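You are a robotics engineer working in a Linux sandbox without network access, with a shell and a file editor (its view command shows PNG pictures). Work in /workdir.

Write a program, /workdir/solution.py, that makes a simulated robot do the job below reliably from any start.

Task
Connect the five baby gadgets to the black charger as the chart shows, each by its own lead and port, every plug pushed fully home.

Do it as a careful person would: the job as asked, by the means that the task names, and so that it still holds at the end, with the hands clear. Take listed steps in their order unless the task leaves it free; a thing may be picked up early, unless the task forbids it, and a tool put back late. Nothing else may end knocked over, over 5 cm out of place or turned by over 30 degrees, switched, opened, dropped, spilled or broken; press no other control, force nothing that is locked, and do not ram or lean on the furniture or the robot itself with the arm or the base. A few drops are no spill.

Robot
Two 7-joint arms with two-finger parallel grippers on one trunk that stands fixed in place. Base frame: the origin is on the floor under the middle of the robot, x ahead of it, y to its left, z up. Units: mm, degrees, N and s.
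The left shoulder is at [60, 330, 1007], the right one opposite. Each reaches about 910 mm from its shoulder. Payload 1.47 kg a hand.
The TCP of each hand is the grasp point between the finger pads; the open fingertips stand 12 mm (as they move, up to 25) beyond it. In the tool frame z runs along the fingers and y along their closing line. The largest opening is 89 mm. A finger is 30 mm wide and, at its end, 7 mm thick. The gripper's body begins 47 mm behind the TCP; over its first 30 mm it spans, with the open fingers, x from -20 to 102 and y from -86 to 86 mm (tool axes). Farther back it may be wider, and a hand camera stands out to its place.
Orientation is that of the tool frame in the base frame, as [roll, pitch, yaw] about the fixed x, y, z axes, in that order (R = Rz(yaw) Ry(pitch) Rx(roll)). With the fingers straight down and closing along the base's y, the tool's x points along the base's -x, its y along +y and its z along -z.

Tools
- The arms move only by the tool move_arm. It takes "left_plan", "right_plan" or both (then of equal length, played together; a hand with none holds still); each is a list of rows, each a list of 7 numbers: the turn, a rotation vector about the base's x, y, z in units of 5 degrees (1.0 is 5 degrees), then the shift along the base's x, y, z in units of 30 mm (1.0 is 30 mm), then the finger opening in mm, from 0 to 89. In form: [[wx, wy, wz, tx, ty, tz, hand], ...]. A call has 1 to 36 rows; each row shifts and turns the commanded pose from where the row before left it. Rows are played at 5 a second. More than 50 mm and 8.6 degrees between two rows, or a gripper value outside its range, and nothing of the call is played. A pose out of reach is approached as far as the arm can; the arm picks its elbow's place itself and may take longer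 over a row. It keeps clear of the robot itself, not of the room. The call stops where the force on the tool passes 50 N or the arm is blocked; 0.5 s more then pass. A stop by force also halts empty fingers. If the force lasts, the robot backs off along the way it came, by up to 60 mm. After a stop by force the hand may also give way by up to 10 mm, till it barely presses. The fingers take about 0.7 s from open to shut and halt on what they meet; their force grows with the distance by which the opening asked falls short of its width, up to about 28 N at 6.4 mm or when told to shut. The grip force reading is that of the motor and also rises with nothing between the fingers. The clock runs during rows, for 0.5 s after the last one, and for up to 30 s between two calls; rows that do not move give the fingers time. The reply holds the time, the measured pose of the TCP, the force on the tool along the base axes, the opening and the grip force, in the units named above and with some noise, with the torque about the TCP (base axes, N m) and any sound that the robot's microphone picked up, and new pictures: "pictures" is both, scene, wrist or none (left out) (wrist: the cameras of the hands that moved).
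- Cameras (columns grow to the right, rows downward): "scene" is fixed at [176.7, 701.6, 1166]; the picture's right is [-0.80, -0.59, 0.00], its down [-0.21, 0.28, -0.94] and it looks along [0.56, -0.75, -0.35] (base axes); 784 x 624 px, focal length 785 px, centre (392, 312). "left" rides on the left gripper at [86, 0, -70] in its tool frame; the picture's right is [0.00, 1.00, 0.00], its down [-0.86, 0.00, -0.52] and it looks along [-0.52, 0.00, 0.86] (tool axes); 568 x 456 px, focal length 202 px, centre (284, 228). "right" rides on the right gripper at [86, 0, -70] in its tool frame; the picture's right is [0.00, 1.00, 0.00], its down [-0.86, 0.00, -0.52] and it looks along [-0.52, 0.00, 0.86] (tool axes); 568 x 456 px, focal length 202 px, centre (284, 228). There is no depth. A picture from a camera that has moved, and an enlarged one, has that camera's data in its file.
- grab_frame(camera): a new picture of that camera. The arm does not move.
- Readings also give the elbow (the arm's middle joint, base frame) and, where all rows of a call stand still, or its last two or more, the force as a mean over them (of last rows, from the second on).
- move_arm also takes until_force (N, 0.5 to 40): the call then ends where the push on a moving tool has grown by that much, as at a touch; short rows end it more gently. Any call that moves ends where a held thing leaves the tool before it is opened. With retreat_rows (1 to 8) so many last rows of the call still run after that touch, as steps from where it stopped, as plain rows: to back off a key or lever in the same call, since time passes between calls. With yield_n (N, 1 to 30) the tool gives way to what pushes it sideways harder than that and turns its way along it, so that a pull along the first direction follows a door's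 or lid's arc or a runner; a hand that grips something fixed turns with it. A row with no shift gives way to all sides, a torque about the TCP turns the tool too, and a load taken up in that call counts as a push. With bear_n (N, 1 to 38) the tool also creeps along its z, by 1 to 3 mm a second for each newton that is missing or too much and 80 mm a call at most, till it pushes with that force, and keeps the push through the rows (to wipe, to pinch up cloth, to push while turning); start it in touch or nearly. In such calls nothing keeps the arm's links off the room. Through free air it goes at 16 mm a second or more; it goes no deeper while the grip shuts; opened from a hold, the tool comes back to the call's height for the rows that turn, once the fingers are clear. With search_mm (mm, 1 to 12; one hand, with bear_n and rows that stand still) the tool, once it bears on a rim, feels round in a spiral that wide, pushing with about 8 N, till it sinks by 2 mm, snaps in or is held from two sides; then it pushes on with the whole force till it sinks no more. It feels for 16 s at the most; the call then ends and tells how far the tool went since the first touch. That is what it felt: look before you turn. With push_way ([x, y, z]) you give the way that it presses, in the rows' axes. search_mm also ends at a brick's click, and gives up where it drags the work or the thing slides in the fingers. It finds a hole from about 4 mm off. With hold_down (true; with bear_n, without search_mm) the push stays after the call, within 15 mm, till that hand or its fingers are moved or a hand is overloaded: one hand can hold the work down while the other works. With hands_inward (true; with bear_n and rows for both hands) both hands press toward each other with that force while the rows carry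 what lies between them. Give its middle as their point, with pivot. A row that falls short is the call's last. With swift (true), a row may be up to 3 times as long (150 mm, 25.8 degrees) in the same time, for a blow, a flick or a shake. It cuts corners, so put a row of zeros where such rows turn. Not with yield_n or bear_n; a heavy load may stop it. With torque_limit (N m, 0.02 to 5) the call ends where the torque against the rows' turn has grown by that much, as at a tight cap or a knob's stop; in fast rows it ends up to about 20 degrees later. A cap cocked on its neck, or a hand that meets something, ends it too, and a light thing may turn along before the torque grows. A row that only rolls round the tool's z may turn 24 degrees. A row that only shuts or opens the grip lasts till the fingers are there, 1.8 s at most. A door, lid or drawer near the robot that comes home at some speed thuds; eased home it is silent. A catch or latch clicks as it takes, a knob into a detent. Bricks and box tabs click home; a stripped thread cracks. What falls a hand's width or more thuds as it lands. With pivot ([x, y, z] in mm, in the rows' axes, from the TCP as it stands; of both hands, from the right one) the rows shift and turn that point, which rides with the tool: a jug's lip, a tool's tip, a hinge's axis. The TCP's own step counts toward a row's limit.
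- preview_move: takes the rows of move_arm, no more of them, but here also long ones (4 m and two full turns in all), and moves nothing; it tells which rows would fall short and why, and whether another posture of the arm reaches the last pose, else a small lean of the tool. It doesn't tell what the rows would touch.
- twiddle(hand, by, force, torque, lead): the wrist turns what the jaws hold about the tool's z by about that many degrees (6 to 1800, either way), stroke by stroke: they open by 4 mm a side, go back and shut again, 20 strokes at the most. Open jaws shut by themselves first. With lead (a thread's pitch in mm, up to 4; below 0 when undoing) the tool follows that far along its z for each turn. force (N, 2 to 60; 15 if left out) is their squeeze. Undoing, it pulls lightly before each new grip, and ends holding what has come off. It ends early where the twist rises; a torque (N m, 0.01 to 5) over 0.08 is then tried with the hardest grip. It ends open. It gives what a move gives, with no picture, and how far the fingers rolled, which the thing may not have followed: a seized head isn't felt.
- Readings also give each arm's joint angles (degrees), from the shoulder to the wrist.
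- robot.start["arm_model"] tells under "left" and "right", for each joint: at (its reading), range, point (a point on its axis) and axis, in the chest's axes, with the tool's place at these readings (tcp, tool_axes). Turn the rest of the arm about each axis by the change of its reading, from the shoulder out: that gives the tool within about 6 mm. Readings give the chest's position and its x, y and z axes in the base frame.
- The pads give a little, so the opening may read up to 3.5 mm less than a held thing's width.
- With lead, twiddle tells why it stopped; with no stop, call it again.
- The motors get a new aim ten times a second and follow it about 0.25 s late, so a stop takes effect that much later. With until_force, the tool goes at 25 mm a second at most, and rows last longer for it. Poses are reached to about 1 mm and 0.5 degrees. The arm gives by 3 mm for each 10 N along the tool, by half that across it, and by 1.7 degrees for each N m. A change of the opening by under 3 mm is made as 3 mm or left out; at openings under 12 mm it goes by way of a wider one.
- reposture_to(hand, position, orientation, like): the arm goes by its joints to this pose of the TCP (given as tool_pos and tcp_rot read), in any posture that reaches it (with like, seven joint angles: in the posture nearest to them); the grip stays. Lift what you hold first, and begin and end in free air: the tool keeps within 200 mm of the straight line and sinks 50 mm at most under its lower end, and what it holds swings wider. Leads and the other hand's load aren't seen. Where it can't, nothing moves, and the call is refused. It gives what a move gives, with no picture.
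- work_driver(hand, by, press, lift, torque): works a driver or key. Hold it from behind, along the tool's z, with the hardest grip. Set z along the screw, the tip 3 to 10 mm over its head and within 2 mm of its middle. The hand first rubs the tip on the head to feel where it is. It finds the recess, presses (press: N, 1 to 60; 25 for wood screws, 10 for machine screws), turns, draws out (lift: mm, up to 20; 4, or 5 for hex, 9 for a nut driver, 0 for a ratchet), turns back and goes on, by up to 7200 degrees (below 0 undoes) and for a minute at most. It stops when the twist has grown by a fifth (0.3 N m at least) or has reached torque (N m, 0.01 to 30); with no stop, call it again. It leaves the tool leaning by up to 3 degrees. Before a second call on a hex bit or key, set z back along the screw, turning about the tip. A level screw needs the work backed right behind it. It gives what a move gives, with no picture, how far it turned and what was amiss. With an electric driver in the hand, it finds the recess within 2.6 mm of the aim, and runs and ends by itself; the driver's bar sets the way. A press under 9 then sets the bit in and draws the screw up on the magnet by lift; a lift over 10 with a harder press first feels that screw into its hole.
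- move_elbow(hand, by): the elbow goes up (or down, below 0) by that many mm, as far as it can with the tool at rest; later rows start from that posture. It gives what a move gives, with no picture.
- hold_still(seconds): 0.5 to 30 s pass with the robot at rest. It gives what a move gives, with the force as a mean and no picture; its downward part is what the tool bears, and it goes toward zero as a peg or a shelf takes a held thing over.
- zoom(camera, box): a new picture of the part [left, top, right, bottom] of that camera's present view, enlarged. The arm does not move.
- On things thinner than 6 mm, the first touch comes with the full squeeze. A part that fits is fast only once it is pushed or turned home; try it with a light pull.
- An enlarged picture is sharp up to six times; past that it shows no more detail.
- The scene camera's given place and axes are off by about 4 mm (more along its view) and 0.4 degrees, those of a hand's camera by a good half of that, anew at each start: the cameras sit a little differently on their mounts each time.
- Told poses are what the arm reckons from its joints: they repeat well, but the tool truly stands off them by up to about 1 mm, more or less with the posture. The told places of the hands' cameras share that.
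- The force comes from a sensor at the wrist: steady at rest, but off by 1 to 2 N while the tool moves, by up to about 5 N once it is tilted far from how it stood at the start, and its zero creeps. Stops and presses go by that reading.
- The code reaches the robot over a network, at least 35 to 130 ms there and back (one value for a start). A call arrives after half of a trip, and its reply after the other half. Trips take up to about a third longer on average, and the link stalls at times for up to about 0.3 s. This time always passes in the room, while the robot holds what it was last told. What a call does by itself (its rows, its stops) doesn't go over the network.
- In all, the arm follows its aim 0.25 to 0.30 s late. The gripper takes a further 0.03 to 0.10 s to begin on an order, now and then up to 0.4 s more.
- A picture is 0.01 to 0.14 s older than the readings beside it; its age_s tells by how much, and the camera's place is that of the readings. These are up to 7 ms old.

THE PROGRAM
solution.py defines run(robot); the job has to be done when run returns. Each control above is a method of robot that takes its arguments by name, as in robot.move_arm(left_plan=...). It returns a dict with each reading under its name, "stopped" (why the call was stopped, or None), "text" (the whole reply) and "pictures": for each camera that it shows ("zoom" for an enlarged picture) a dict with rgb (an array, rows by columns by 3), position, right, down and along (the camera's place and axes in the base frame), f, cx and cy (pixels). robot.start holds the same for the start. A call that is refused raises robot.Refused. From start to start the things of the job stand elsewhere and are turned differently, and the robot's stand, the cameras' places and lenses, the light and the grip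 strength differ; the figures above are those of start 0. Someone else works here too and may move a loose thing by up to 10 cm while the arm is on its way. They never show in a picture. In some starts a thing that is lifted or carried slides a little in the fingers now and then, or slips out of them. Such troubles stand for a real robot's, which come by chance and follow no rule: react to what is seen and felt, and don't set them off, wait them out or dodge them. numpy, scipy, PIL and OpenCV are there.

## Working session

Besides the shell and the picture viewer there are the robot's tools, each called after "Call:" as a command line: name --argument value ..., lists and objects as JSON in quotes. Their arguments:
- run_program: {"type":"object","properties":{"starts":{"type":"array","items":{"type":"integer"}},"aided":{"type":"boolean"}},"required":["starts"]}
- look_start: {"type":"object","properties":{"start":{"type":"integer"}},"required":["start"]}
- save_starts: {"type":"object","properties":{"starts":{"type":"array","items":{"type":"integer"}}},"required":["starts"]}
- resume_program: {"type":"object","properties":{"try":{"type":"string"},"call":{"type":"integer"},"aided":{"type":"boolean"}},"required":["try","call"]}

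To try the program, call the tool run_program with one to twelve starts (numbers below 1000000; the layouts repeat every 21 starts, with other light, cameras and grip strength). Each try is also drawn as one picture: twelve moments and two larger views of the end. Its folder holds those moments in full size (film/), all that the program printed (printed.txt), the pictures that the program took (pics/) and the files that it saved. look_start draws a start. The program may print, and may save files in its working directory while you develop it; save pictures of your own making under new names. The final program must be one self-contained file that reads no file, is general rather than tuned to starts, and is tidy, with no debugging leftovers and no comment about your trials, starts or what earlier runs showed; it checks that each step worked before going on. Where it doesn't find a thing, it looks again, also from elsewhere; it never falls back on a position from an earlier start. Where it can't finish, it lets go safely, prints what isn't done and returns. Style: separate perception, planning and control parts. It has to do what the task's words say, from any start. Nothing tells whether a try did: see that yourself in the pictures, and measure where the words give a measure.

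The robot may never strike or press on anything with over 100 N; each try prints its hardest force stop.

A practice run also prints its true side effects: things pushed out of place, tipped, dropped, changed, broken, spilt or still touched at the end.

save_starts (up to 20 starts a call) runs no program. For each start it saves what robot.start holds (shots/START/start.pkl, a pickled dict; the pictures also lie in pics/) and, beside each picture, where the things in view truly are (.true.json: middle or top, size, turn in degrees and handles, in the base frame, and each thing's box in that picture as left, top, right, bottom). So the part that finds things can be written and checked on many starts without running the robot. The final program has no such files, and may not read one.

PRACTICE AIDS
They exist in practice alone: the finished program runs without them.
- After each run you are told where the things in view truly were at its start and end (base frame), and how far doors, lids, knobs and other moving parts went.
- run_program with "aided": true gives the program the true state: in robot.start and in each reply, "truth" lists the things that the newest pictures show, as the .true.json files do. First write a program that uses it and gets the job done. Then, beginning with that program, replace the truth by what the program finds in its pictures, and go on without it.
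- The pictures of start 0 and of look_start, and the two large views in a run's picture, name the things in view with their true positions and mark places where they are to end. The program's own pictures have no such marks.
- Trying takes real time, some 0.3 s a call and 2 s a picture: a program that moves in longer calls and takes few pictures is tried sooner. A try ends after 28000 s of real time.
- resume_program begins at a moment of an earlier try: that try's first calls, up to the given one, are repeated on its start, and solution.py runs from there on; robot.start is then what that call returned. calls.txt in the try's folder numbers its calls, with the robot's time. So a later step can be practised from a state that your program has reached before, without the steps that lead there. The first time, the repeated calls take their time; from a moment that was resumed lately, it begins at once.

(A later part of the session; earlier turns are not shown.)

```bash
cd /workdir; wc -l src/*.py; ls; cat e_drop.py; cat build.py
```

```text
    57 src/devtail.py
   109 src/p0_geometry.py
   221 src/p1_perception.py
   360 src/p2_scene.py
   707 src/p3_planning.py
   403 src/p4_control.py
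   574 src/p5_job.py
  2431 total
an1.py
an2.py
base0.py
base1.py
build.py
cal1.py
dev.py
e.py
e_drop.py
ed.py
ev.py
final_a.py
firsts.py
forces.py
grasps.py
inits.py
kin.py
lg.sh
mont.py
pa.py
pics
runs
shots
show.py
showf.py
solution.py
src
src_v1
src_v2
src_v3
src_v31
src_v32
src_v33
src_v34
src_v35
src_v36
src_v37
st.py
start0
t.py
t_cmp.py
t_cmp2.py
t_held.py
t_masks.py
t_plan.py
t_plan2.py
tails.npy
tails.py
util.py
v
x1.py
x2.py
x3.py
x4.py
x5.py
x6.py
x7.py
x8.py
y1.py
y2.py
y3.py
y4.py
y5.py

_DROPPED = set(); _act = Job.act; _rng = np.random.default_rng(5)
def _dropping_act(self, table_map, sightings, places):
    for lead in self.leads:
        ends = [e for e in lead.ends if not e.home]
        if len(ends) == 1 and lead.colour not in _DROPPED and ends[0] in sightings and DROP:
            end = ends[0]; _DROPPED.add(lead.colour); s = sightings[end]; b = self.bench; seat = lead.other(end).seat
            try:
                side = np.sign(s.pose[1] - seat[1]); angle = side * _rng.uniform(0, 30)
                plug = np.array([*s.pose[:3], unwrap(s.pose[3], 120 * side), 0, 0])
                goal = np.array([*(seat[:2] + (lead.length - 25) * np.array([-np.cos(np.radians(angle)), np.sin(np.radians(angle))])), b.table + 25, 180 * side - angle, 0, 0])
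                mid = (plug + goal) / 2; mid[2] = b.table + 60
                g = plan_grasp(plug, s.breadth, 0, b)
                hand = np.linalg.inv(frame(*plug)) @ frame(*g.pose)
                way = [pose_of(frame(*p) @ hand, p[3]) for p in (mid, goal)]
                arm, (_, pose, _, *way) = self.choose_arm([[shifted(p, yaw=t) for p in (raised(g.pose, 170), g.pose, raised(g.pose, 50), *way)] for t in (0, 180)])
                note('DROP', end, goal)
                self.take(arm, plan_lifting_grasp, lead.colour, plug[:2], pose, (10, 21))
                carry({arm: [raised(arm.pose, 50), *way]}); arm.grip(50); arm.grip(50)
                arm.move(shifted(arm.pose, z=120))
            except Setback as e: note('DROP failed', e)
            return
    _act(self, table_map, sightings, places)
Job.act = _dropping_act
DROP = True; CAP = 480; _DROPPED.add("blue")
import sys,glob,re
core=''.join(open(f).read() for f in sorted(glob.glob('src/p[0-9]*.py')))
a=sys.argv[1:]
if a and a[0]=='final':
    out=''.join(l for l in core.splitlines(True) if not l.rstrip().endswith('#DEV'))
    out=re.sub(r'(?m)^( *)\S.*  #DEV (.*)$',r'\1\2',out)
    assert 'DEV' not in out and 'note(' not in out and 'dump(' not in out
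else:
    res='None'
    if len(a)>=2:
        res=[l for l in open(f'runs/{a[0]}/states.txt') if l.split()[0]==a[1]][0].split(' ',1)[1]
    out=core+open('src/devtail.py').read()+f'\nRESUME={res}\n'
    if len(a)>=3: out+=open(a[2]).read()
compile(out,'solution.py','exec'); open('solution.py','w').write(out); print(len(out.splitlines()),'lines')
```

View /workdir/v/a.png

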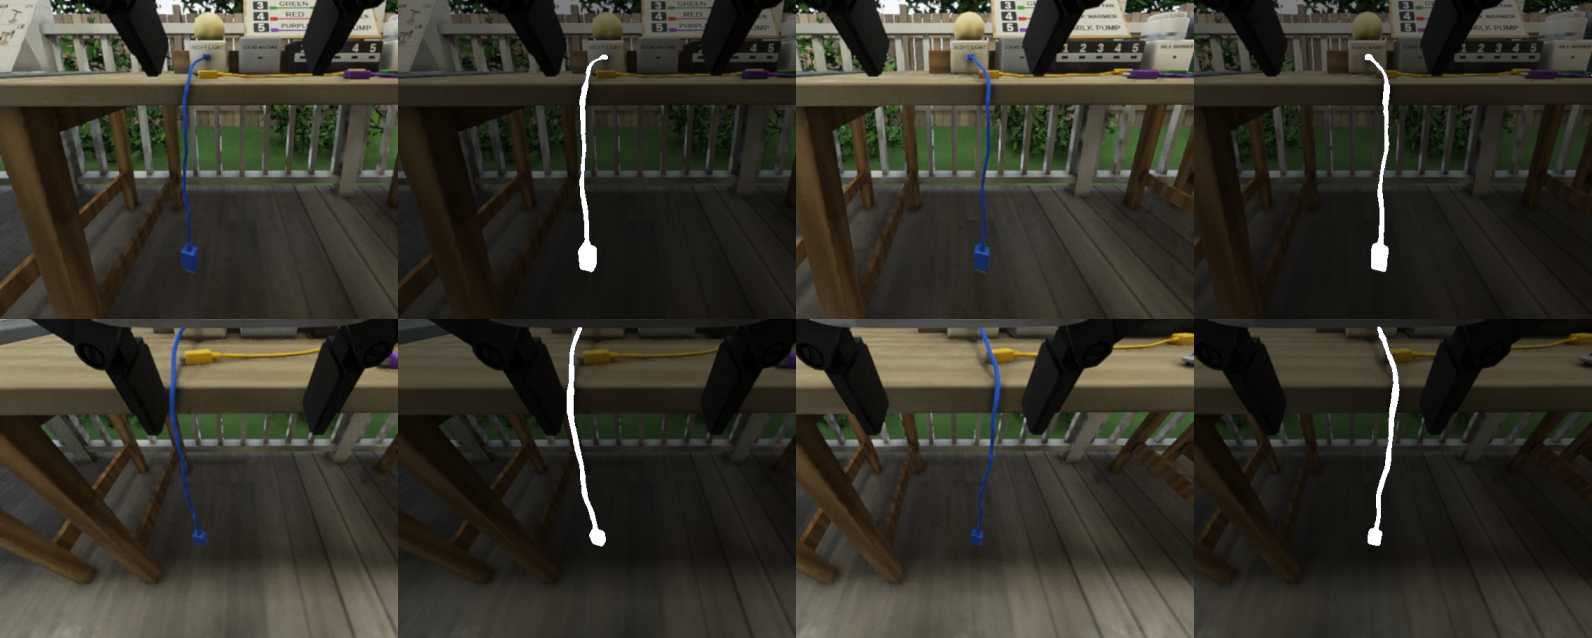

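```bash
cd /workdir; cat src/p0_geometry.py src/p1_perception.py
```

```text
"""Connects five gadgets to a charger, each by the lead and the port that the chart names.

Units are mm, degrees and N. A pose is (x, y, z, yaw, tilt, roll). In a hand's own frame x points
the way a held plug points, y along the closing line and z up the fingers; in a plug's own frame
x points to its metal tip and z up.
"""
from dataclasses import dataclass, field
from functools import cache, reduce
from itertools import permutations, product

import cv2
import numpy as np
from scipy.optimize import linear_sum_assignment
from scipy.spatial import cKDTree
from scipy.spatial.transform import Rotation


# ---------------------------------------------------------------------------------------------
# Geometry and dimensions
# ---------------------------------------------------------------------------------------------

TOOL_TO_HAND = np.diag([-1.0, 1.0, -1.0])
CAMERA_MOUNT = np.array([[0.0, 0.8563, 0.5165, -85.5],
                         [1.0, 0.0, 0.0, 0.0],
                         [0.0, 0.5165, -0.8563, 70.0],
                         [0.0, 0.0, 0.0, 1.0]])
PICTURE_SIZE = np.array([568, 456])
WIDE_OPEN = 89.0
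FINGER_REACH = 24.7
FINGER_HALF_WIDTH = 15.0
FINGER_THICKNESS = 7.0

PLUG_LENGTH = 28.0
PLUG_THICKNESS = 12.0
PLUG_WIDTH = {"large": 18.0, "small": 14.0}
PLUG_ROUNDING = 1.8
CORD_THICKNESS = 4.0
SLEEVE_THICKNESS = 7.2
SOCKET_HEIGHT = 37.0
PORT_PITCH = 38.0
SOCKET_SIZE = {"port": (13.0, 5.5), "flat": (9.0, 3.4), "round": (6.3, 6.3)}
TIP_LENGTH = {"port": 9.0, "flat": 6.5, "round": 10.0}


@dataclass(frozen=True)
class Shape:
    """A plug's body, as it lies."""
    size: str
    on_side: bool = False

    @property
    def width(self):
        return PLUG_THICKNESS if self.on_side else PLUG_WIDTH[self.size]

    @property
    def height(self):
        return PLUG_WIDTH[self.size] if self.on_side else PLUG_THICKNESS


class Setback(Exception):
    """A step did not work out; the job may try it again."""


class OutOfReach(Setback):
    """Neither arm can follow a path."""


class Caught(Setback):
    """A lead has caught on something, which it may have moved."""


def frame(x=0.0, y=0.0, z=0.0, yaw=0.0, tilt=0.0, roll=0.0):
    matrix = np.eye(4)
    matrix[:3, :3] = Rotation.from_euler("ZXY", [yaw, roll, -tilt], degrees=True).as_matrix()
    matrix[:3, 3] = x, y, z
    return matrix


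def unwrap(angle, near, period=360.0):
    return near + (angle - near + period / 2) % period - period / 2


def pose_of(matrix, near_yaw=0.0):
    yaw, roll, pitch = Rotation.from_matrix(matrix[:3, :3]).as_euler("ZXY", degrees=True)
    return np.array([*matrix[:3, 3], unwrap(yaw, near_yaw), -pitch, roll])


def shifted(pose, x=0.0, y=0.0, z=0.0, yaw=0.0, tilt=0.0, roll=0.0):
    return np.asarray(pose, float) + [x, y, z, yaw, tilt, roll]


def advanced(pose, ahead, up=0.0):
    """The pose, moved level along its own heading, and up."""
    return shifted(pose, *(ahead * frame(yaw=pose[3])[:2, 0]), up)


def transform(matrix, points):
    return np.asarray(points, float) @ matrix[:3, :3].T + matrix[:3, 3]


def unit(vectors):
    return vectors / np.linalg.norm(vectors, axis=-1, keepdims=True)


def disc(diameter):
    size = int(diameter) // 2 * 2 + 1
    return cv2.getStructuringElement(cv2.MORPH_ELLIPSE, (size, size))


# ---------------------------------------------------------------------------------------------
# Perception: pictures and outlines
# ---------------------------------------------------------------------------------------------

# Hue, half width of the hue window, least saturation.
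LEAD_COLOURS = {"yellow": (52, 16, 0.58), "red": (2, 14, 0.53), "green": (114, 30, 0.30),
                "blue": (214, 24, 0.27), "purple": (290, 40, 0.25)}
# Mixes of red, green and blue that are high on a lead of that colour and low on all around it.
COLOUR_CONTRAST = {"yellow": (0.1, 0.9, -1.0), "red": (1.0, -1.0, 0.0), "green": (-0.8, 1.0, -0.2),
                   "blue": (-0.8, -0.2, 1.0), "purple": (0.2, -1.0, 0.8)}


@dataclass
class View:
    """A picture with the frames of its camera and of the hand that carries it."""
    rgb: np.ndarray
    camera: np.ndarray
    hand: np.ndarray
    focal: float
    centre: np.ndarray

    @classmethod
    def from_picture(cls, picture, correction):
        told = np.eye(4)
        axes = np.column_stack([picture["right"], picture["down"], picture["along"]])
        told[:3, :3] = Rotation.from_matrix(axes).as_matrix()
        told[:3, 3] = picture["position"]
        hand = told @ np.linalg.inv(CAMERA_MOUNT)
        return cls(np.asarray(picture["rgb"]), hand @ correction @ CAMERA_MOUNT, hand,
                   float(picture["f"]), np.array([picture["cx"], picture["cy"]], float))

    @property
    def eye(self):
        return self.camera[:3, 3]

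    def from_hand(self):
        """The same view, in the hand's own frame."""
        return View(self.rgb, np.linalg.inv(self.hand) @ self.camera, np.eye(4), self.focal, self.centre)

    def depth(self, points):
        return (np.asarray(points, float) - self.eye) @ self.camera[:3, 2]

    def project(self, points):
        local = (np.asarray(points, float) - self.eye) @ self.camera[:3, :3]
        return self.centre + self.focal * local[..., :2] / np.maximum(local[..., 2:], 1.0)

    def shows(self, points, margin=2):
        pixels = self.project(points)
        return np.all((pixels > margin) & (pixels < PICTURE_SIZE - margin), axis=-1)

    def ray(self, pixels):
        slopes = (np.asarray(pixels, float) - self.centre) / self.focal
        return slopes @ self.camera[:3, :2].T + self.camera[:3, 2]

    def on_plane(self, pixels, axis, level):
        """Where the pixels' rays meet the plane on which the given coordinate equals level."""
        rays = self.ray(pixels)
        return self.eye + rays * ((level - self.eye[axis]) / rays[..., axis])[..., None]

    def smooth(self, sigma=0.9):
        return cv2.GaussianBlur(self.rgb.astype(np.float32), (0, 0), sigma)


def sample(image, pixels):
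    spots = (pixels - 0.5).astype(np.float32)
    return cv2.remap(image, spots[..., 0], spots[..., 1], cv2.INTER_LINEAR, borderMode=cv2.BORDER_REPLICATE)


def triangulate(sightings):
    """The point nearest to the rays of (view, pixel) pairs."""
    across = [np.eye(3) - np.outer(ray, ray) for ray in (unit(v.ray(pixel)) for v, pixel in sightings)]
    return np.linalg.solve(sum(across), sum(a @ v.eye for a, (v, _) in zip(across, sightings)))


def unburnt(rgb):
    """The colours, with a guess at how much brighter they truly are where the camera has cut them off."""
    return rgb + 90 * np.clip((rgb - 248) / 6, 0, 1)


def colour_masks(rgb, leniency=1.0):
    hue, saturation, value = cv2.split(cv2.cvtColor(rgb.astype(np.float32) / 255, cv2.COLOR_RGB2HSV))
    masks = {}
    for colour, (middle, window, least) in LEAD_COLOURS.items():
        masks[colour] = ((np.abs(unwrap(hue, middle) - middle) < window) & (saturation > least * leniency)
                         & (saturation * value > 0.2 * least * leniency))
    return masks


def colour_field(view, colour):
    """An image that steps down at the outline of a plug of that colour."""
    rgb = view.smooth(1.2)
    return rgb @ np.float32(COLOUR_CONTRAST[colour]) / (0.5 * rgb.max(axis=2) + 50)


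def darkness_field(view):
    return -np.log(view.smooth(1.2).max(axis=2) + 40)


def match_edges(view, image, points, tangents, outward, reach):
    """Looks across each model edge for the image's steepest step down, within reach (mm)."""
    pixels = view.project(points)
    along = unit(view.project(points + 0.1 * tangents) - pixels)
    normals = np.stack([-along[:, 1], along[:, 0]], axis=1)
    normals *= np.sign(np.sum((view.project(points + 0.1 * outward) - pixels) * normals, axis=1))[:, None]
    scale = view.focal / view.depth(points)
    offsets = np.linspace(-reach, reach, 81)[None, :] * scale[:, None]
    profiles = sample(image, pixels[:, None] + normals[:, None] * offsets[..., None])
    drop = -np.gradient(profiles, axis=1) / (offsets[:, 1:2] - offsets[:, :1])
    best = np.argmax(drop * (1 - 0.4 * np.linspace(-1, 1, 81) ** 2), axis=1)
    rows = np.arange(len(best))
    strength = drop[rows, best] * (view.shows(points, 4) & (best > 0) & (best < 80))
    weights = np.clip(strength / max(0.5 * np.percentile(strength, 80), 0.008) - 0.25, 0, 1)
    return pixels + normals * offsets[rows, best][:, None], normals / scale[:, None], weights


def fit_outline(edges_from, views, images, pose, spread, reaches, start=None):
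    """Fits a rigid body's pose to its outline in the views, staying within about spread of pose.

    edges_from(eye) gives the body's outline as seen from there, in the body's frame. Returns the
    pose and the share of the outline that the pictures bear out.
    """
    expected = np.asarray(pose, float)
    pose = expected if start is None else start
    for reach in reaches:
        body = frame(*pose)
        matches = []
        for view, image in zip(views, images):
            points, tangents, outward = edges_from(transform(np.linalg.inv(body), view.eye))
            matches.append((view, points, *match_edges(view, image, transform(body, points),
                                                       tangents @ body[:3, :3].T, outward @ body[:3, :3].T, reach)))

        def gaps(candidate):
            moved = frame(*candidate)
            return np.concatenate([np.sum((view.project(transform(moved, points)) - found) * normals, axis=1)
                                   for view, points, found, normals, _ in matches])

        weights = np.concatenate([match[-1] for match in matches])
        for _ in range(4):
            gap = gaps(pose)
            trust = weights / (1 + (gap / (0.2 * reach)) ** 2) / 0.4 ** 2
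            slope = np.column_stack([(gaps(pose + step) - gap) / 0.01 for step in 0.01 * np.eye(6)])
            prior = 1 / np.asarray(spread, float) ** 2
            pose = pose - np.linalg.solve(slope.T @ (slope * trust[:, None]) + np.diag(prior),
                                          slope.T @ (trust * gap) + prior * (pose - expected))
    return pose, float(np.mean(np.exp(-(gaps(pose) / 0.35) ** 2) * (weights > 0.2)))


def points_along(segments, count):
    """Spreads points over (start, end, outward) segments; gives them with tangents and outward ways."""
    start, end, outward = (np.repeat(np.array(part, float), count, axis=0) for part in zip(*segments))
    share = np.tile((np.arange(count) + 0.5) / count, len(segments))[:, None]
    return start + share * (end - start), unit(end - start), outward


def finger_outline(opening):
    """The edges that the two wide open fingers show to their own camera."""
    segments = []
    for side in (1, -1):
        pad, end = side * opening / 2, -10.4
        back = pad + side * FINGER_THICKNESS
        segments += [((-15, pad + 3 * side, end), (-15, pad + 6 * side, end), (0, 0, -1)),
                     ((-15, back, end + 7), (-15, back, end + 1), (0, side, 0)),
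                     ((10, pad, end - 1), (-11, pad, end - 1), (0, -side, 0)),
                     ((15.4, pad, end + 28), (15.4, pad, end + 7), (0, -side, 0))]
    return lambda eye: points_along(segments, 12)


def plug_outline(shape):
    """The outline of a plug's body, a box with rounded edges."""
    half = np.array([PLUG_LENGTH, shape.width, shape.height]) / 2 - PLUG_ROUNDING

    def edges_from(eye):
        segments = []
        for axis, run in enumerate(np.eye(3)):
            first, second = np.eye(3)[[(axis + 1) % 3, (axis + 2) % 3]]
            for a, b in ((first, second), (first, -second), (-first, second), (-first, -second)):
                middle = (a + b) * half
                for normal in unit(np.cross(run, middle - eye)) * np.array([[1], [-1]]):
                    if normal @ a >= 0 and normal @ b >= 0:
                        centre = middle + PLUG_ROUNDING * normal
                        segments.append((centre - run * half, centre + run * half, normal))
        return points_along(segments, 16)
    return edges_from


def held_outline(shape):
    """The front and rear edges of a gripped plug; its sides blur with their images in the pads."""
    def edges_from(eye):
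        points, tangents, outward = plug_outline(shape)(eye)
        clear = (np.abs(tangents[:, 1]) > 0.9) & ((points[:, 0] > 0) | (np.abs(points[:, 1]) > SLEEVE_THICKNESS / 2))
        return points[clear], tangents[clear], outward[clear]
    return edges_from


def socket_outline(kind):
    """The rim of a socket's opening, in a frame whose x runs into it."""
    wide, high = np.array(SOCKET_SIZE[kind]) / 2
    if kind == "round":
        turn = np.radians(np.arange(0, 361, 30))
        corners = np.column_stack([0 * turn, wide * np.cos(turn), high * np.sin(turn)])
    else:
        corners = np.array([(0, wide, high), (0, -wide, high), (0, -wide, -high), (0, wide, -high), (0, wide, high)])
    segments = [(a, b, unit(a + b)) for a, b in zip(corners, corners[1:])]
    return lambda eye: points_along(segments, 48 // len(segments))


def camera_correction(view, opening):
    """How a hand's camera sits off its told place, from the fingers in its picture; None if unclear."""
    view = view.from_hand()
    image = darkness_field(view)
    fits = []
    for start in sorted(product((0, 5, -5), (0, 3, -3, 6, -6), (0, 4, -4, 8, -8)), key=np.linalg.norm):
        fits.append(fit_outline(finger_outline(opening), [view], [image], np.zeros(6), (4, 3, 4, 0.2, 0.05, 0.2),
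                                (3, 2, 1, 0.8), start=np.array([*start, 0, 0, 0.0])))
        if fits[-1][1] > 0.85:
            break
    pose, support = max(fits, key=lambda fit: fit[1])
    note("  fingers", len(fits), support)  #DEV
    return np.linalg.inv(frame(*pose)) if support > 0.66 else None
```

```bash
cd /workdir; cat src/p2_scene.py
```

```text
# ---------------------------------------------------------------------------------------------
# Perception: leads and plugs
# ---------------------------------------------------------------------------------------------

WOOD = np.float32([150, 126, 90])
# These stand out from the wood only once the light's hue is taken out; under glare that would falsify the others.
WARM_COLOURS = ("yellow", "red")


@dataclass
class Sighting:
    """A plug as it lies on the table."""
    colour: str
    pose: np.ndarray
    breadth: float


class TableMap:
    """Where each lead lies, from above, at one cell a millimetre."""

    def __init__(self, views, table, low, high):
        self.table = table
        self.origin = np.array(low, float)
        xs, ys = np.meshgrid(np.arange(low[0], high[0]), np.arange(low[1], high[1]), indexing="ij")
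        points = np.stack([xs, ys, np.full(xs.shape, table + 5.0)], axis=-1)
        distance = np.array([np.where(view.shows(points), view.depth(points) / view.focal
                                      * np.linalg.norm(points - view.eye, axis=-1), np.inf) for view in views])
        self.views, self.source = views, distance.argmin(axis=0)
        self.rgb, balanced = np.zeros((2, *xs.shape, 3), np.float32)
        for index, view in enumerate(views):
            part = (self.source == index) & np.isfinite(distance[index])
            if part.any():
                blur = max(0.5, 0.4 * view.focal / (view.eye[2] - table))
                colours = sample(view.smooth(blur), view.project(points))[part]
                ground = np.median(colours, axis=0)
                self.rgb[part] = unburnt(colours) * WOOD.mean() / ground.mean()
                balanced[part] = colours * WOOD / ground
        self.masks, warm_masks = colour_masks(self.rgb), colour_masks(balanced)
        for colour in LEAD_COLOURS:
            mask = (warm_masks if colour in WARM_COLOURS else self.masks)[colour]
            _, labels, stats, _ = cv2.connectedComponentsWithStats(mask.astype(np.uint8))
            self.masks[colour] = mask & (stats[:, cv2.CC_STAT_AREA] > 20)[labels]

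    def points(self, colour):
        return np.argwhere(self.masks[colour]) + self.origin

    def cord_near(self, colour, point):
        """The middle and the yaw of the piece of bare cord next to a point; None if there is none."""
        points = self.points(colour)
        distances = np.linalg.norm(points - point, axis=1)
        if distances.min(initial=np.inf) > 15:
            return None
        piece = points[np.linalg.norm(points - points[distances.argmin()], axis=1) < 15]
        if len(piece) < 40:
            return None
        spread, axes = np.linalg.eigh(np.cov(piece.T))
        return (piece.mean(axis=0), np.degrees(np.arctan2(axes[1, 1], axes[0, 1]))) if spread[0] < 7 else None

    def lying_on(self, colour):
        """The colours of the leads that lie across this one, and so hide pieces of it."""
        count, labels = cv2.connectedComponents(self.masks[colour].astype(np.uint8))
        pieces = [np.argwhere(labels == label) for label in range(1, count)]
        others = {c: cv2.dilate(mask.astype(np.uint8), disc(5)) for c, mask in self.masks.items() if c != colour}
        found = set()
        while len(pieces) > 1:
            joined = pieces.pop()
            links = [cKDTree(joined).query(piece) for piece in pieces]
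            nearest = np.argmin([gaps.min() for gaps, _ in links])
            gaps, ends = links[nearest]
            gap = np.linspace(pieces[nearest][gaps.argmin()], joined[ends[gaps.argmin()]], 12).round().astype(int)
            found |= {other for other, mask in others.items() if mask[tuple(gap.T)].mean() > 0.4}
            pieces[nearest] = np.concatenate([pieces[nearest], joined])
        return found

    def slack(self, colour, first, last):
        """How much longer a lead is, at the least, than the straight line between its plugs."""
        span, (x, y) = np.linalg.norm(last - first), unit(last - first)
        along, aside = ((self.points(colour) - first) @ [(x, -y), (y, x)]).T
        course = [(at, np.median(aside[np.abs(along - at) < 5])) for at in np.linspace(0, span, int(span / 20) + 2)
                  if np.sum(np.abs(along - at) < 5) > 15]
        steps = np.diff(np.reshape(course, (-1, 2)), axis=0)
        return np.sum(np.linalg.norm(steps, axis=1) - steps[:, 0])

    def shadows(self, sighting, point):
        """Whether the sighting is where a thing held up at that point shows in the map."""
        return any(np.linalg.norm(view.on_plane(view.project(point), 2, self.table + 5)[:2] - sighting.pose[:2]) < 18
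                   for view in self.views if view.shows(point))

    def held_up(self, sighting, height):
        """Where a sighted thing is if it doesn't lie on the table but is held up at that height."""
        view = self.views[self.source[tuple((sighting.pose[:2] - self.origin).astype(int))]]
        return view.on_plane(view.project(sighting.pose[:3]), 2, height)

    def shows(self, colour, point):
        """Whether any of the pictures has that colour at a point of the room."""
        return any(colour_masks(sample(view.smooth(1.5), view.project(point)[None, None]), 0.8)[colour].any()
                   for view in self.views if view.shows(point))

    def cover(self, mask, centre, yaw, along, across):
        """The share of a rectangle, given in axes at centre turned by yaw, that the mask covers."""
        u, v = np.meshgrid(np.arange(*along), np.arange(*across))
        cells = transform(frame(*centre, 0, yaw), np.stack([u, v, 0 * u], axis=-1))[..., :2] - self.origin
        return float(cv2.remap(mask.astype(np.float32), cells[..., 1].astype(np.float32),
                               cells[..., 0].astype(np.float32), cv2.INTER_LINEAR).mean())

    def plugs(self, colour):
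        """Every plug of that colour: a stout patch with a cord at one end."""
        mask = self.masks[colour]
        others = np.any([m for c, m in self.masks.items() if c != colour], axis=0)
        bridged = cv2.morphologyEx(mask.astype(np.uint8), cv2.MORPH_CLOSE, disc(15)) > 0
        solid = cv2.morphologyEx((mask | (bridged & others)).astype(np.uint8), cv2.MORPH_CLOSE, disc(3))
        for contour in cv2.findContours(solid, cv2.RETR_CCOMP, cv2.CHAIN_APPROX_SIMPLE)[0]:
            if cv2.contourArea(contour) < 450:
                cv2.drawContours(solid, [contour], -1, 1, -1)
        count, labels, stats, _ = cv2.connectedComponentsWithStats(cv2.morphologyEx(solid, cv2.MORPH_OPEN, disc(11)))
        found = []
        for label in range(1, count):
            if not 200 < stats[label, cv2.CC_STAT_AREA] < 1300:
                continue
            cells = np.argwhere(labels == label)
            spread, axes = np.linalg.eigh(np.cov(cells.T))
            centre = cells.mean(axis=0) + self.origin
            yaw = np.degrees(np.arctan2(axes[1, 1], axes[0, 1]))
            half = np.sqrt(3 * spread[1])
            if self.cover(solid, centre, yaw, (half + 4, half + 22), (-7, 8)) > \
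                    self.cover(solid, centre, yaw, (-half - 22, -half - 4), (-7, 8)):
                yaw += 180
            pose = np.array([*centre, self.table + PLUG_THICKNESS / 2, unwrap(yaw, 0), 0, 0])
            found.append(Sighting(colour, pose, np.sqrt(12 * spread[0])))
        return found

    def plug_near(self, colour, point):
        return next((plug for plug in self.plugs(colour) if np.linalg.norm(plug.pose[:2] - point[:2]) < 25), None)


def table_height(left, right):
    """The level at which the leads in two pictures, taken side by side, fall on one another."""
    masks = [colour_masks(view.smooth(0.6)) for view in (left, right)]
    levels = np.arange(right.eye[2] - 520, right.eye[2] - 200)
    agreement = np.zeros(len(levels))
    for colour in LEAD_COLOURS:
        stout = [cv2.GaussianBlur(mask[colour].astype(np.float32), (0, 0), 2.0) ** 2 for mask in masks]
        rows, columns = np.nonzero(stout[0] > 0.1)
        pixels = np.column_stack([columns, rows])[None] + 0.5
        for index, level in enumerate(levels if len(rows) else ()):
            points = left.on_plane(pixels, 2, level)
            agreement[index] += np.sum(stout[0][rows, columns] * right.shows(points)
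                                       * sample(stout[1], right.project(points)))
    return levels[agreement.argmax()] - PLUG_THICKNESS / 2 if agreement.max() > 20 else None


def find_hanging_plug(views, colour, edge):
    """Where a plug hangs below a point of the table's edge, from pictures taken side by side; None if unclear."""
    sightings = []
    for view in views:
        scale = view.focal / view.depth(edge - (25, 0, 100))
        mask = colour_masks(view.smooth(1.0))[colour].astype(np.uint8)
        _, _, stats, centres = cv2.connectedComponentsWithStats(cv2.morphologyEx(mask, cv2.MORPH_OPEN, disc(7 * scale)))
        _, aside, up = (view.on_plane(centres + 0.5, 0, edge[0] - 25) - edge).T
        areas = stats[:, cv2.CC_STAT_AREA] / scale ** 2
        areas *= (areas < 1200) & (np.abs(aside) < 130) & (-320 < up) & (up < 10)
        if areas.max() < 80:
            return None
        sightings.append((view, centres[areas.argmax()] + 0.5))
    point = triangulate(sightings)
    agreed = all(np.linalg.norm(view.project(point) - pixel) < 12 for view, pixel in sightings)
    return point if agreed and -120 < point[0] - edge[0] < 25 else None


def fit_lying_plug(views, sighting, sizes):
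    """The shape and exact pose of a plug near the sighting, and how well the pictures bear it out."""
    images = [colour_field(view, sighting.colour) for view in views]
    x, y, z, yaw, _, _ = sighting.pose
    fits = []
    for shape in (Shape(size, on_side) for size in sizes for on_side in (False, True)):
        resting = (x, y, z + (shape.height - PLUG_THICKNESS) / 2, yaw, 0, 0)
        fits.append((shape, *fit_outline(plug_outline(shape), views, images, resting,
                                         (8, 8, 1.5, 15, 3, 6), (5, 3, 2, 1.2, 0.8))))
    note("  fits", *[f"{u:.2f} {s.size[0]}{int(s.on_side)} {p.round(1).tolist()}" for s, p, u in sorted(fits, key=lambda fit: -fit[2])[:2]])  #DEV
    return max(fits, key=lambda fit: fit[2] - 0.05 * fit[0].on_side)


def fit_held_plug(view, colour, shape, expected, square):
    """A gripped plug's pose in the hand, and how well the picture bears it out."""
    views, images = [view.from_hand()], [colour_field(view, colour)]
    fits = []
    for nod, spread in ((0, 2), (8, 5), (-8, 5), (16, 5), (-16, 5)):
        fits.append(fit_outline(held_outline(shape), views, images, shifted(expected, tilt=nod),
                                (1, 0.05, 1, 0.1, spread, 1 if square else 6), (3, 1.5, 1, 0.7)))
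        if fits[-1][1] > 0.85:
            break
    return max(fits, key=lambda fit: fit[1])


def lies_across(view, colour, shape, pose):
    """Whether another lead hides part of a plug, and so lies on top of it."""
    corners = np.array([(x, y, z) for x in (-0.4, 0.6) for y in (-0.35, 0.35) for z in (0, 0.4)])
    corners = transform(frame(*pose), corners * (PLUG_LENGTH, shape.width, shape.height))
    inside = np.zeros(view.rgb.shape[:2], np.uint8)
    cv2.fillConvexPoly(inside, cv2.convexHull(view.project(corners).astype(np.int32)), 1)
    others = np.any([mask for c, mask in colour_masks(view.smooth(1.5)).items() if c != colour], axis=0)
    return others[inside > 0].sum() > 0.06 * inside.sum()


# ---------------------------------------------------------------------------------------------
# Perception: sockets, labels and the chart
# ---------------------------------------------------------------------------------------------

@dataclass(eq=False)
class Socket:
    position: np.ndarray
    kind: str
    label: np.ndarray = None


def dark_spots(view, table):
    """Small dark patches on a plain ground that would be the size of a socket at its height."""
    value = view.smooth(0.7).max(axis=2)
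    scale = view.focal / (view.eye[2] - table) / 1.25
    ground = cv2.morphologyEx(value, cv2.MORPH_CLOSE, np.ones((int(11 * scale) | 1,) * 2, np.uint8))
    darkness = 1 - value / np.maximum(ground, 1)
    dark = ((darkness > 0.4) & (ground > 50)).astype(np.uint8)
    count, labels, stats, centres = cv2.connectedComponentsWithStats(dark)
    spots = []
    for label in range(1, count):
        left, top, wide, high, area = stats[label]
        point = view.on_plane(centres[label] + 0.5, 2, table + SOCKET_HEIGHT)
        scale = view.focal / max(view.depth(point), 1)
        rim = int(2.5 * scale) + 2
        if min(left, top) < rim or left + wide + rim > value.shape[1] or top + high + rim > value.shape[0]:
            continue
        if not (4.5 < wide / scale < 17 and 1.2 < high / scale < 10 and area > 0.5 * wide * high):
            continue
        box = np.s_[top - rim:top + high + rim, left - rim:left + wide + rim]
        own = (labels[box] == label).astype(np.uint8)
        ring = cv2.dilate(own, disc(2 * rim)) > cv2.dilate(own, disc(rim))
        if np.mean(darkness[box][ring] > 0.3) < 0.04:
            spots.append((centres[label] + 0.5, point, wide / scale, high / scale))
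    return spots


def find_sockets(views, table):
    """The sockets that two or more of the views agree on, from the robot's left to its right."""
    spots = [(view, *spot) for view in views for spot in dark_spots(view, table)]
    sockets = []
    while spots:
        near = [np.linalg.norm(spot[2] - spots[0][2]) < 10 for spot in spots]
        group = [spot for spot, close in zip(spots, near) if close]
        spots = [spot for spot, close in zip(spots, near) if not close]
        if np.ptp([spot[0].eye[1] for spot in group]) < 50:
            continue
        position = triangulate([spot[:2] for spot in group])
        view, _, _, wide, high = min(group, key=lambda spot: abs(spot[0].eye[1] - position[1]))
        kind = "round" if wide < 2.2 * high else "port" if wide > 11.6 else "flat"
        if abs(position[2] - table - SOCKET_HEIGHT) < 7 and wide < SOCKET_SIZE[kind][0] + 3:
            sockets.append(Socket(position, kind, face_text(view, position)))
    return sorted(sockets, key=lambda socket: -socket.position[1])


def refine_socket(view, socket, yaw):
    """The socket's exact place on its gadget's face, or None if the picture doesn't show it near there."""
    image = darkness_field(view)
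    fits = []
    for up, aside in product((0, -4, -8), (0, 4, -4, 8, -8, 12, -12)):
        expected = (*(socket.position + (0, aside, up)), yaw, 0, 0)
        fits.append(fit_outline(socket_outline(socket.kind), [view], [image], expected,
                                (0.05, 3, 2, 0.05, 0.05, 0.05), (2.5, 1.5, 0.8, 0.6)))
        if fits[-1][1] > 0.85:
            break
    pose, support = max(fits, key=lambda fit: fit[1])
    note("  socket", len(fits), pose[:3] - socket.position, support)  #DEV
    # Its height can't have changed: if it seems lower, then the gadget stands nearer.
    height = np.clip(pose[2], socket.position[2] - 1.5, socket.position[2] + 1.5)
    return view.on_plane(view.project(pose[:3]), 2, height) if support > 0.78 else None


def ink_of(picture):
    """How strongly each pixel belongs to dark writing."""
    grey = picture.max(axis=2)
    return 1 - grey / np.maximum(cv2.morphologyEx(grey, cv2.MORPH_CLOSE, np.ones((15, 15), np.uint8)), 1)


def cropped_word(ink):
    strokes = np.abs(np.diff(ink, axis=1)).sum(axis=1)
    rows = np.flatnonzero(strokes >= 0.45 * strokes.max())
    peaks = ink[rows[0]:rows[-1] + 1].max(axis=0)
    columns = np.flatnonzero(peaks >= 0.55 * np.percentile(peaks, 80))
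    return ink[max(rows[0] - 4, 0):rows[-1] + 5, columns[0]:columns[-1] + 1]


def face_text(view, position):
    """The strip of a gadget's face that bears its name."""
    across, up = np.meshgrid(np.arange(48, -48, -0.3), np.arange(34, 9, -0.3))
    return ink_of(sample(view.smooth(0.5), view.project(position + np.stack([0 * up, across, up], axis=-1))))


def word_likeness(word, strip):
    """How well a word from the chart matches somewhere on a strip, at whatever size."""
    scores = [0.0]
    for width in np.arange(0.6, 0.92, 0.008) * strip.shape[1]:
        for stretch in (0.85, 1.0, 1.15):
            height = min(stretch * width * word.shape[0] / word.shape[1], strip.shape[0])
            template = cv2.resize(word, (int(width), max(int(height), 1)))
            scores.append(cv2.matchTemplate(strip, template, cv2.TM_CCOEFF_NORMED).max())
    return max(scores)


def white_balanced(rgb):
    """The picture, with the bright half of its middle made neutral."""
    rows, columns, _ = np.array(rgb.shape) // 3
    middle = rgb[rows:-rows, columns:-columns].reshape(-1, 3)
    return rgb * 200 / np.median(middle[middle.min(axis=1) >= np.median(middle.min(axis=1))], axis=0)


def chart_bars(rgb):
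    """(colour, pixels) of the leads that are drawn on the chart, one below the other; None if unclear."""
    hue, saturation, value = cv2.split(cv2.cvtColor(rgb.astype(np.float32) / 255, cv2.COLOR_RGB2HSV))
    paper = (saturation < 0.33) & (value > 0.47)
    _, labels, stats, _ = cv2.connectedComponentsWithStats(np.uint8((saturation > 0.34) & (value > 0.25)))
    bars = []
    for label in np.flatnonzero((stats[:, 2] > 50) & (stats[:, 2] > 4 * stats[:, 3])):
        own = (labels == label).astype(np.uint8)
        if label and paper[cv2.dilate(own, disc(9)) > cv2.dilate(own, disc(5))].mean() > 0.8:
            bars.append(label)
    if len(bars) < len(LEAD_COLOURS):
        return None
    spans = stats[bars][:, (0, 2)]
    bars = np.array(bars)[np.argsort(np.abs(spans - np.median(spans, axis=0)).sum(axis=1))[:len(LEAD_COLOURS)]]
    mismatch = np.array([[np.median(np.abs(unwrap(hue[labels == bar], middle) - middle)) for bar in bars]
                         for middle, _, _ in LEAD_COLOURS.values()])
    rows, columns = linear_sum_assignment(mismatch)
    if mismatch[rows, columns].max() > 30:
        return None
    return [(colour, np.argwhere(labels == bar)[:, ::-1] + 0.5) for colour, bar in zip(LEAD_COLOURS, bars[columns])]


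def read_chart(view):
    """The chart's rows from the top: each lead's colour and its gadget's name. None if unclear."""
    rgb = white_balanced(view.smooth(0.6))
    bars = []
    for colour, pixels in chart_bars(rgb) or ():
        first, last = pixels[:, 0].min(), pixels[:, 0].max()
        ends = [(end, pixels[np.abs(pixels[:, 0] - end) < 0.08 * (last - first), 1].mean()) for end in (last, first)]
        bars.append((colour, ends))
    if not bars:
        return None
    # The hand cameras ride upside down, so the chart's top row is the picture's lowest.
    bars.sort(key=lambda bar: -bar[1][0][1])
    flat = np.float32([(end, 0.27 * row) for row in range(len(bars)) for end in (0, 1)])
    seen = np.float32([end for _, ends in bars for end in ends])
    homography, _ = cv2.findHomography(flat, seen)
    if homography is None or np.abs(cv2.perspectiveTransform(flat[None], homography) - seen).max() > 4:
        return None
    rows = []
    for row, (colour, _) in enumerate(bars):
        patch = np.stack(np.meshgrid(np.arange(1.03, 2.09, 0.004), 0.27 * row + np.arange(-0.15, 0.06, 0.004)), -1)
        rows.append((colour, cropped_word(ink_of(sample(rgb, cv2.perspectiveTransform(patch, homography))))))
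    return rows
```

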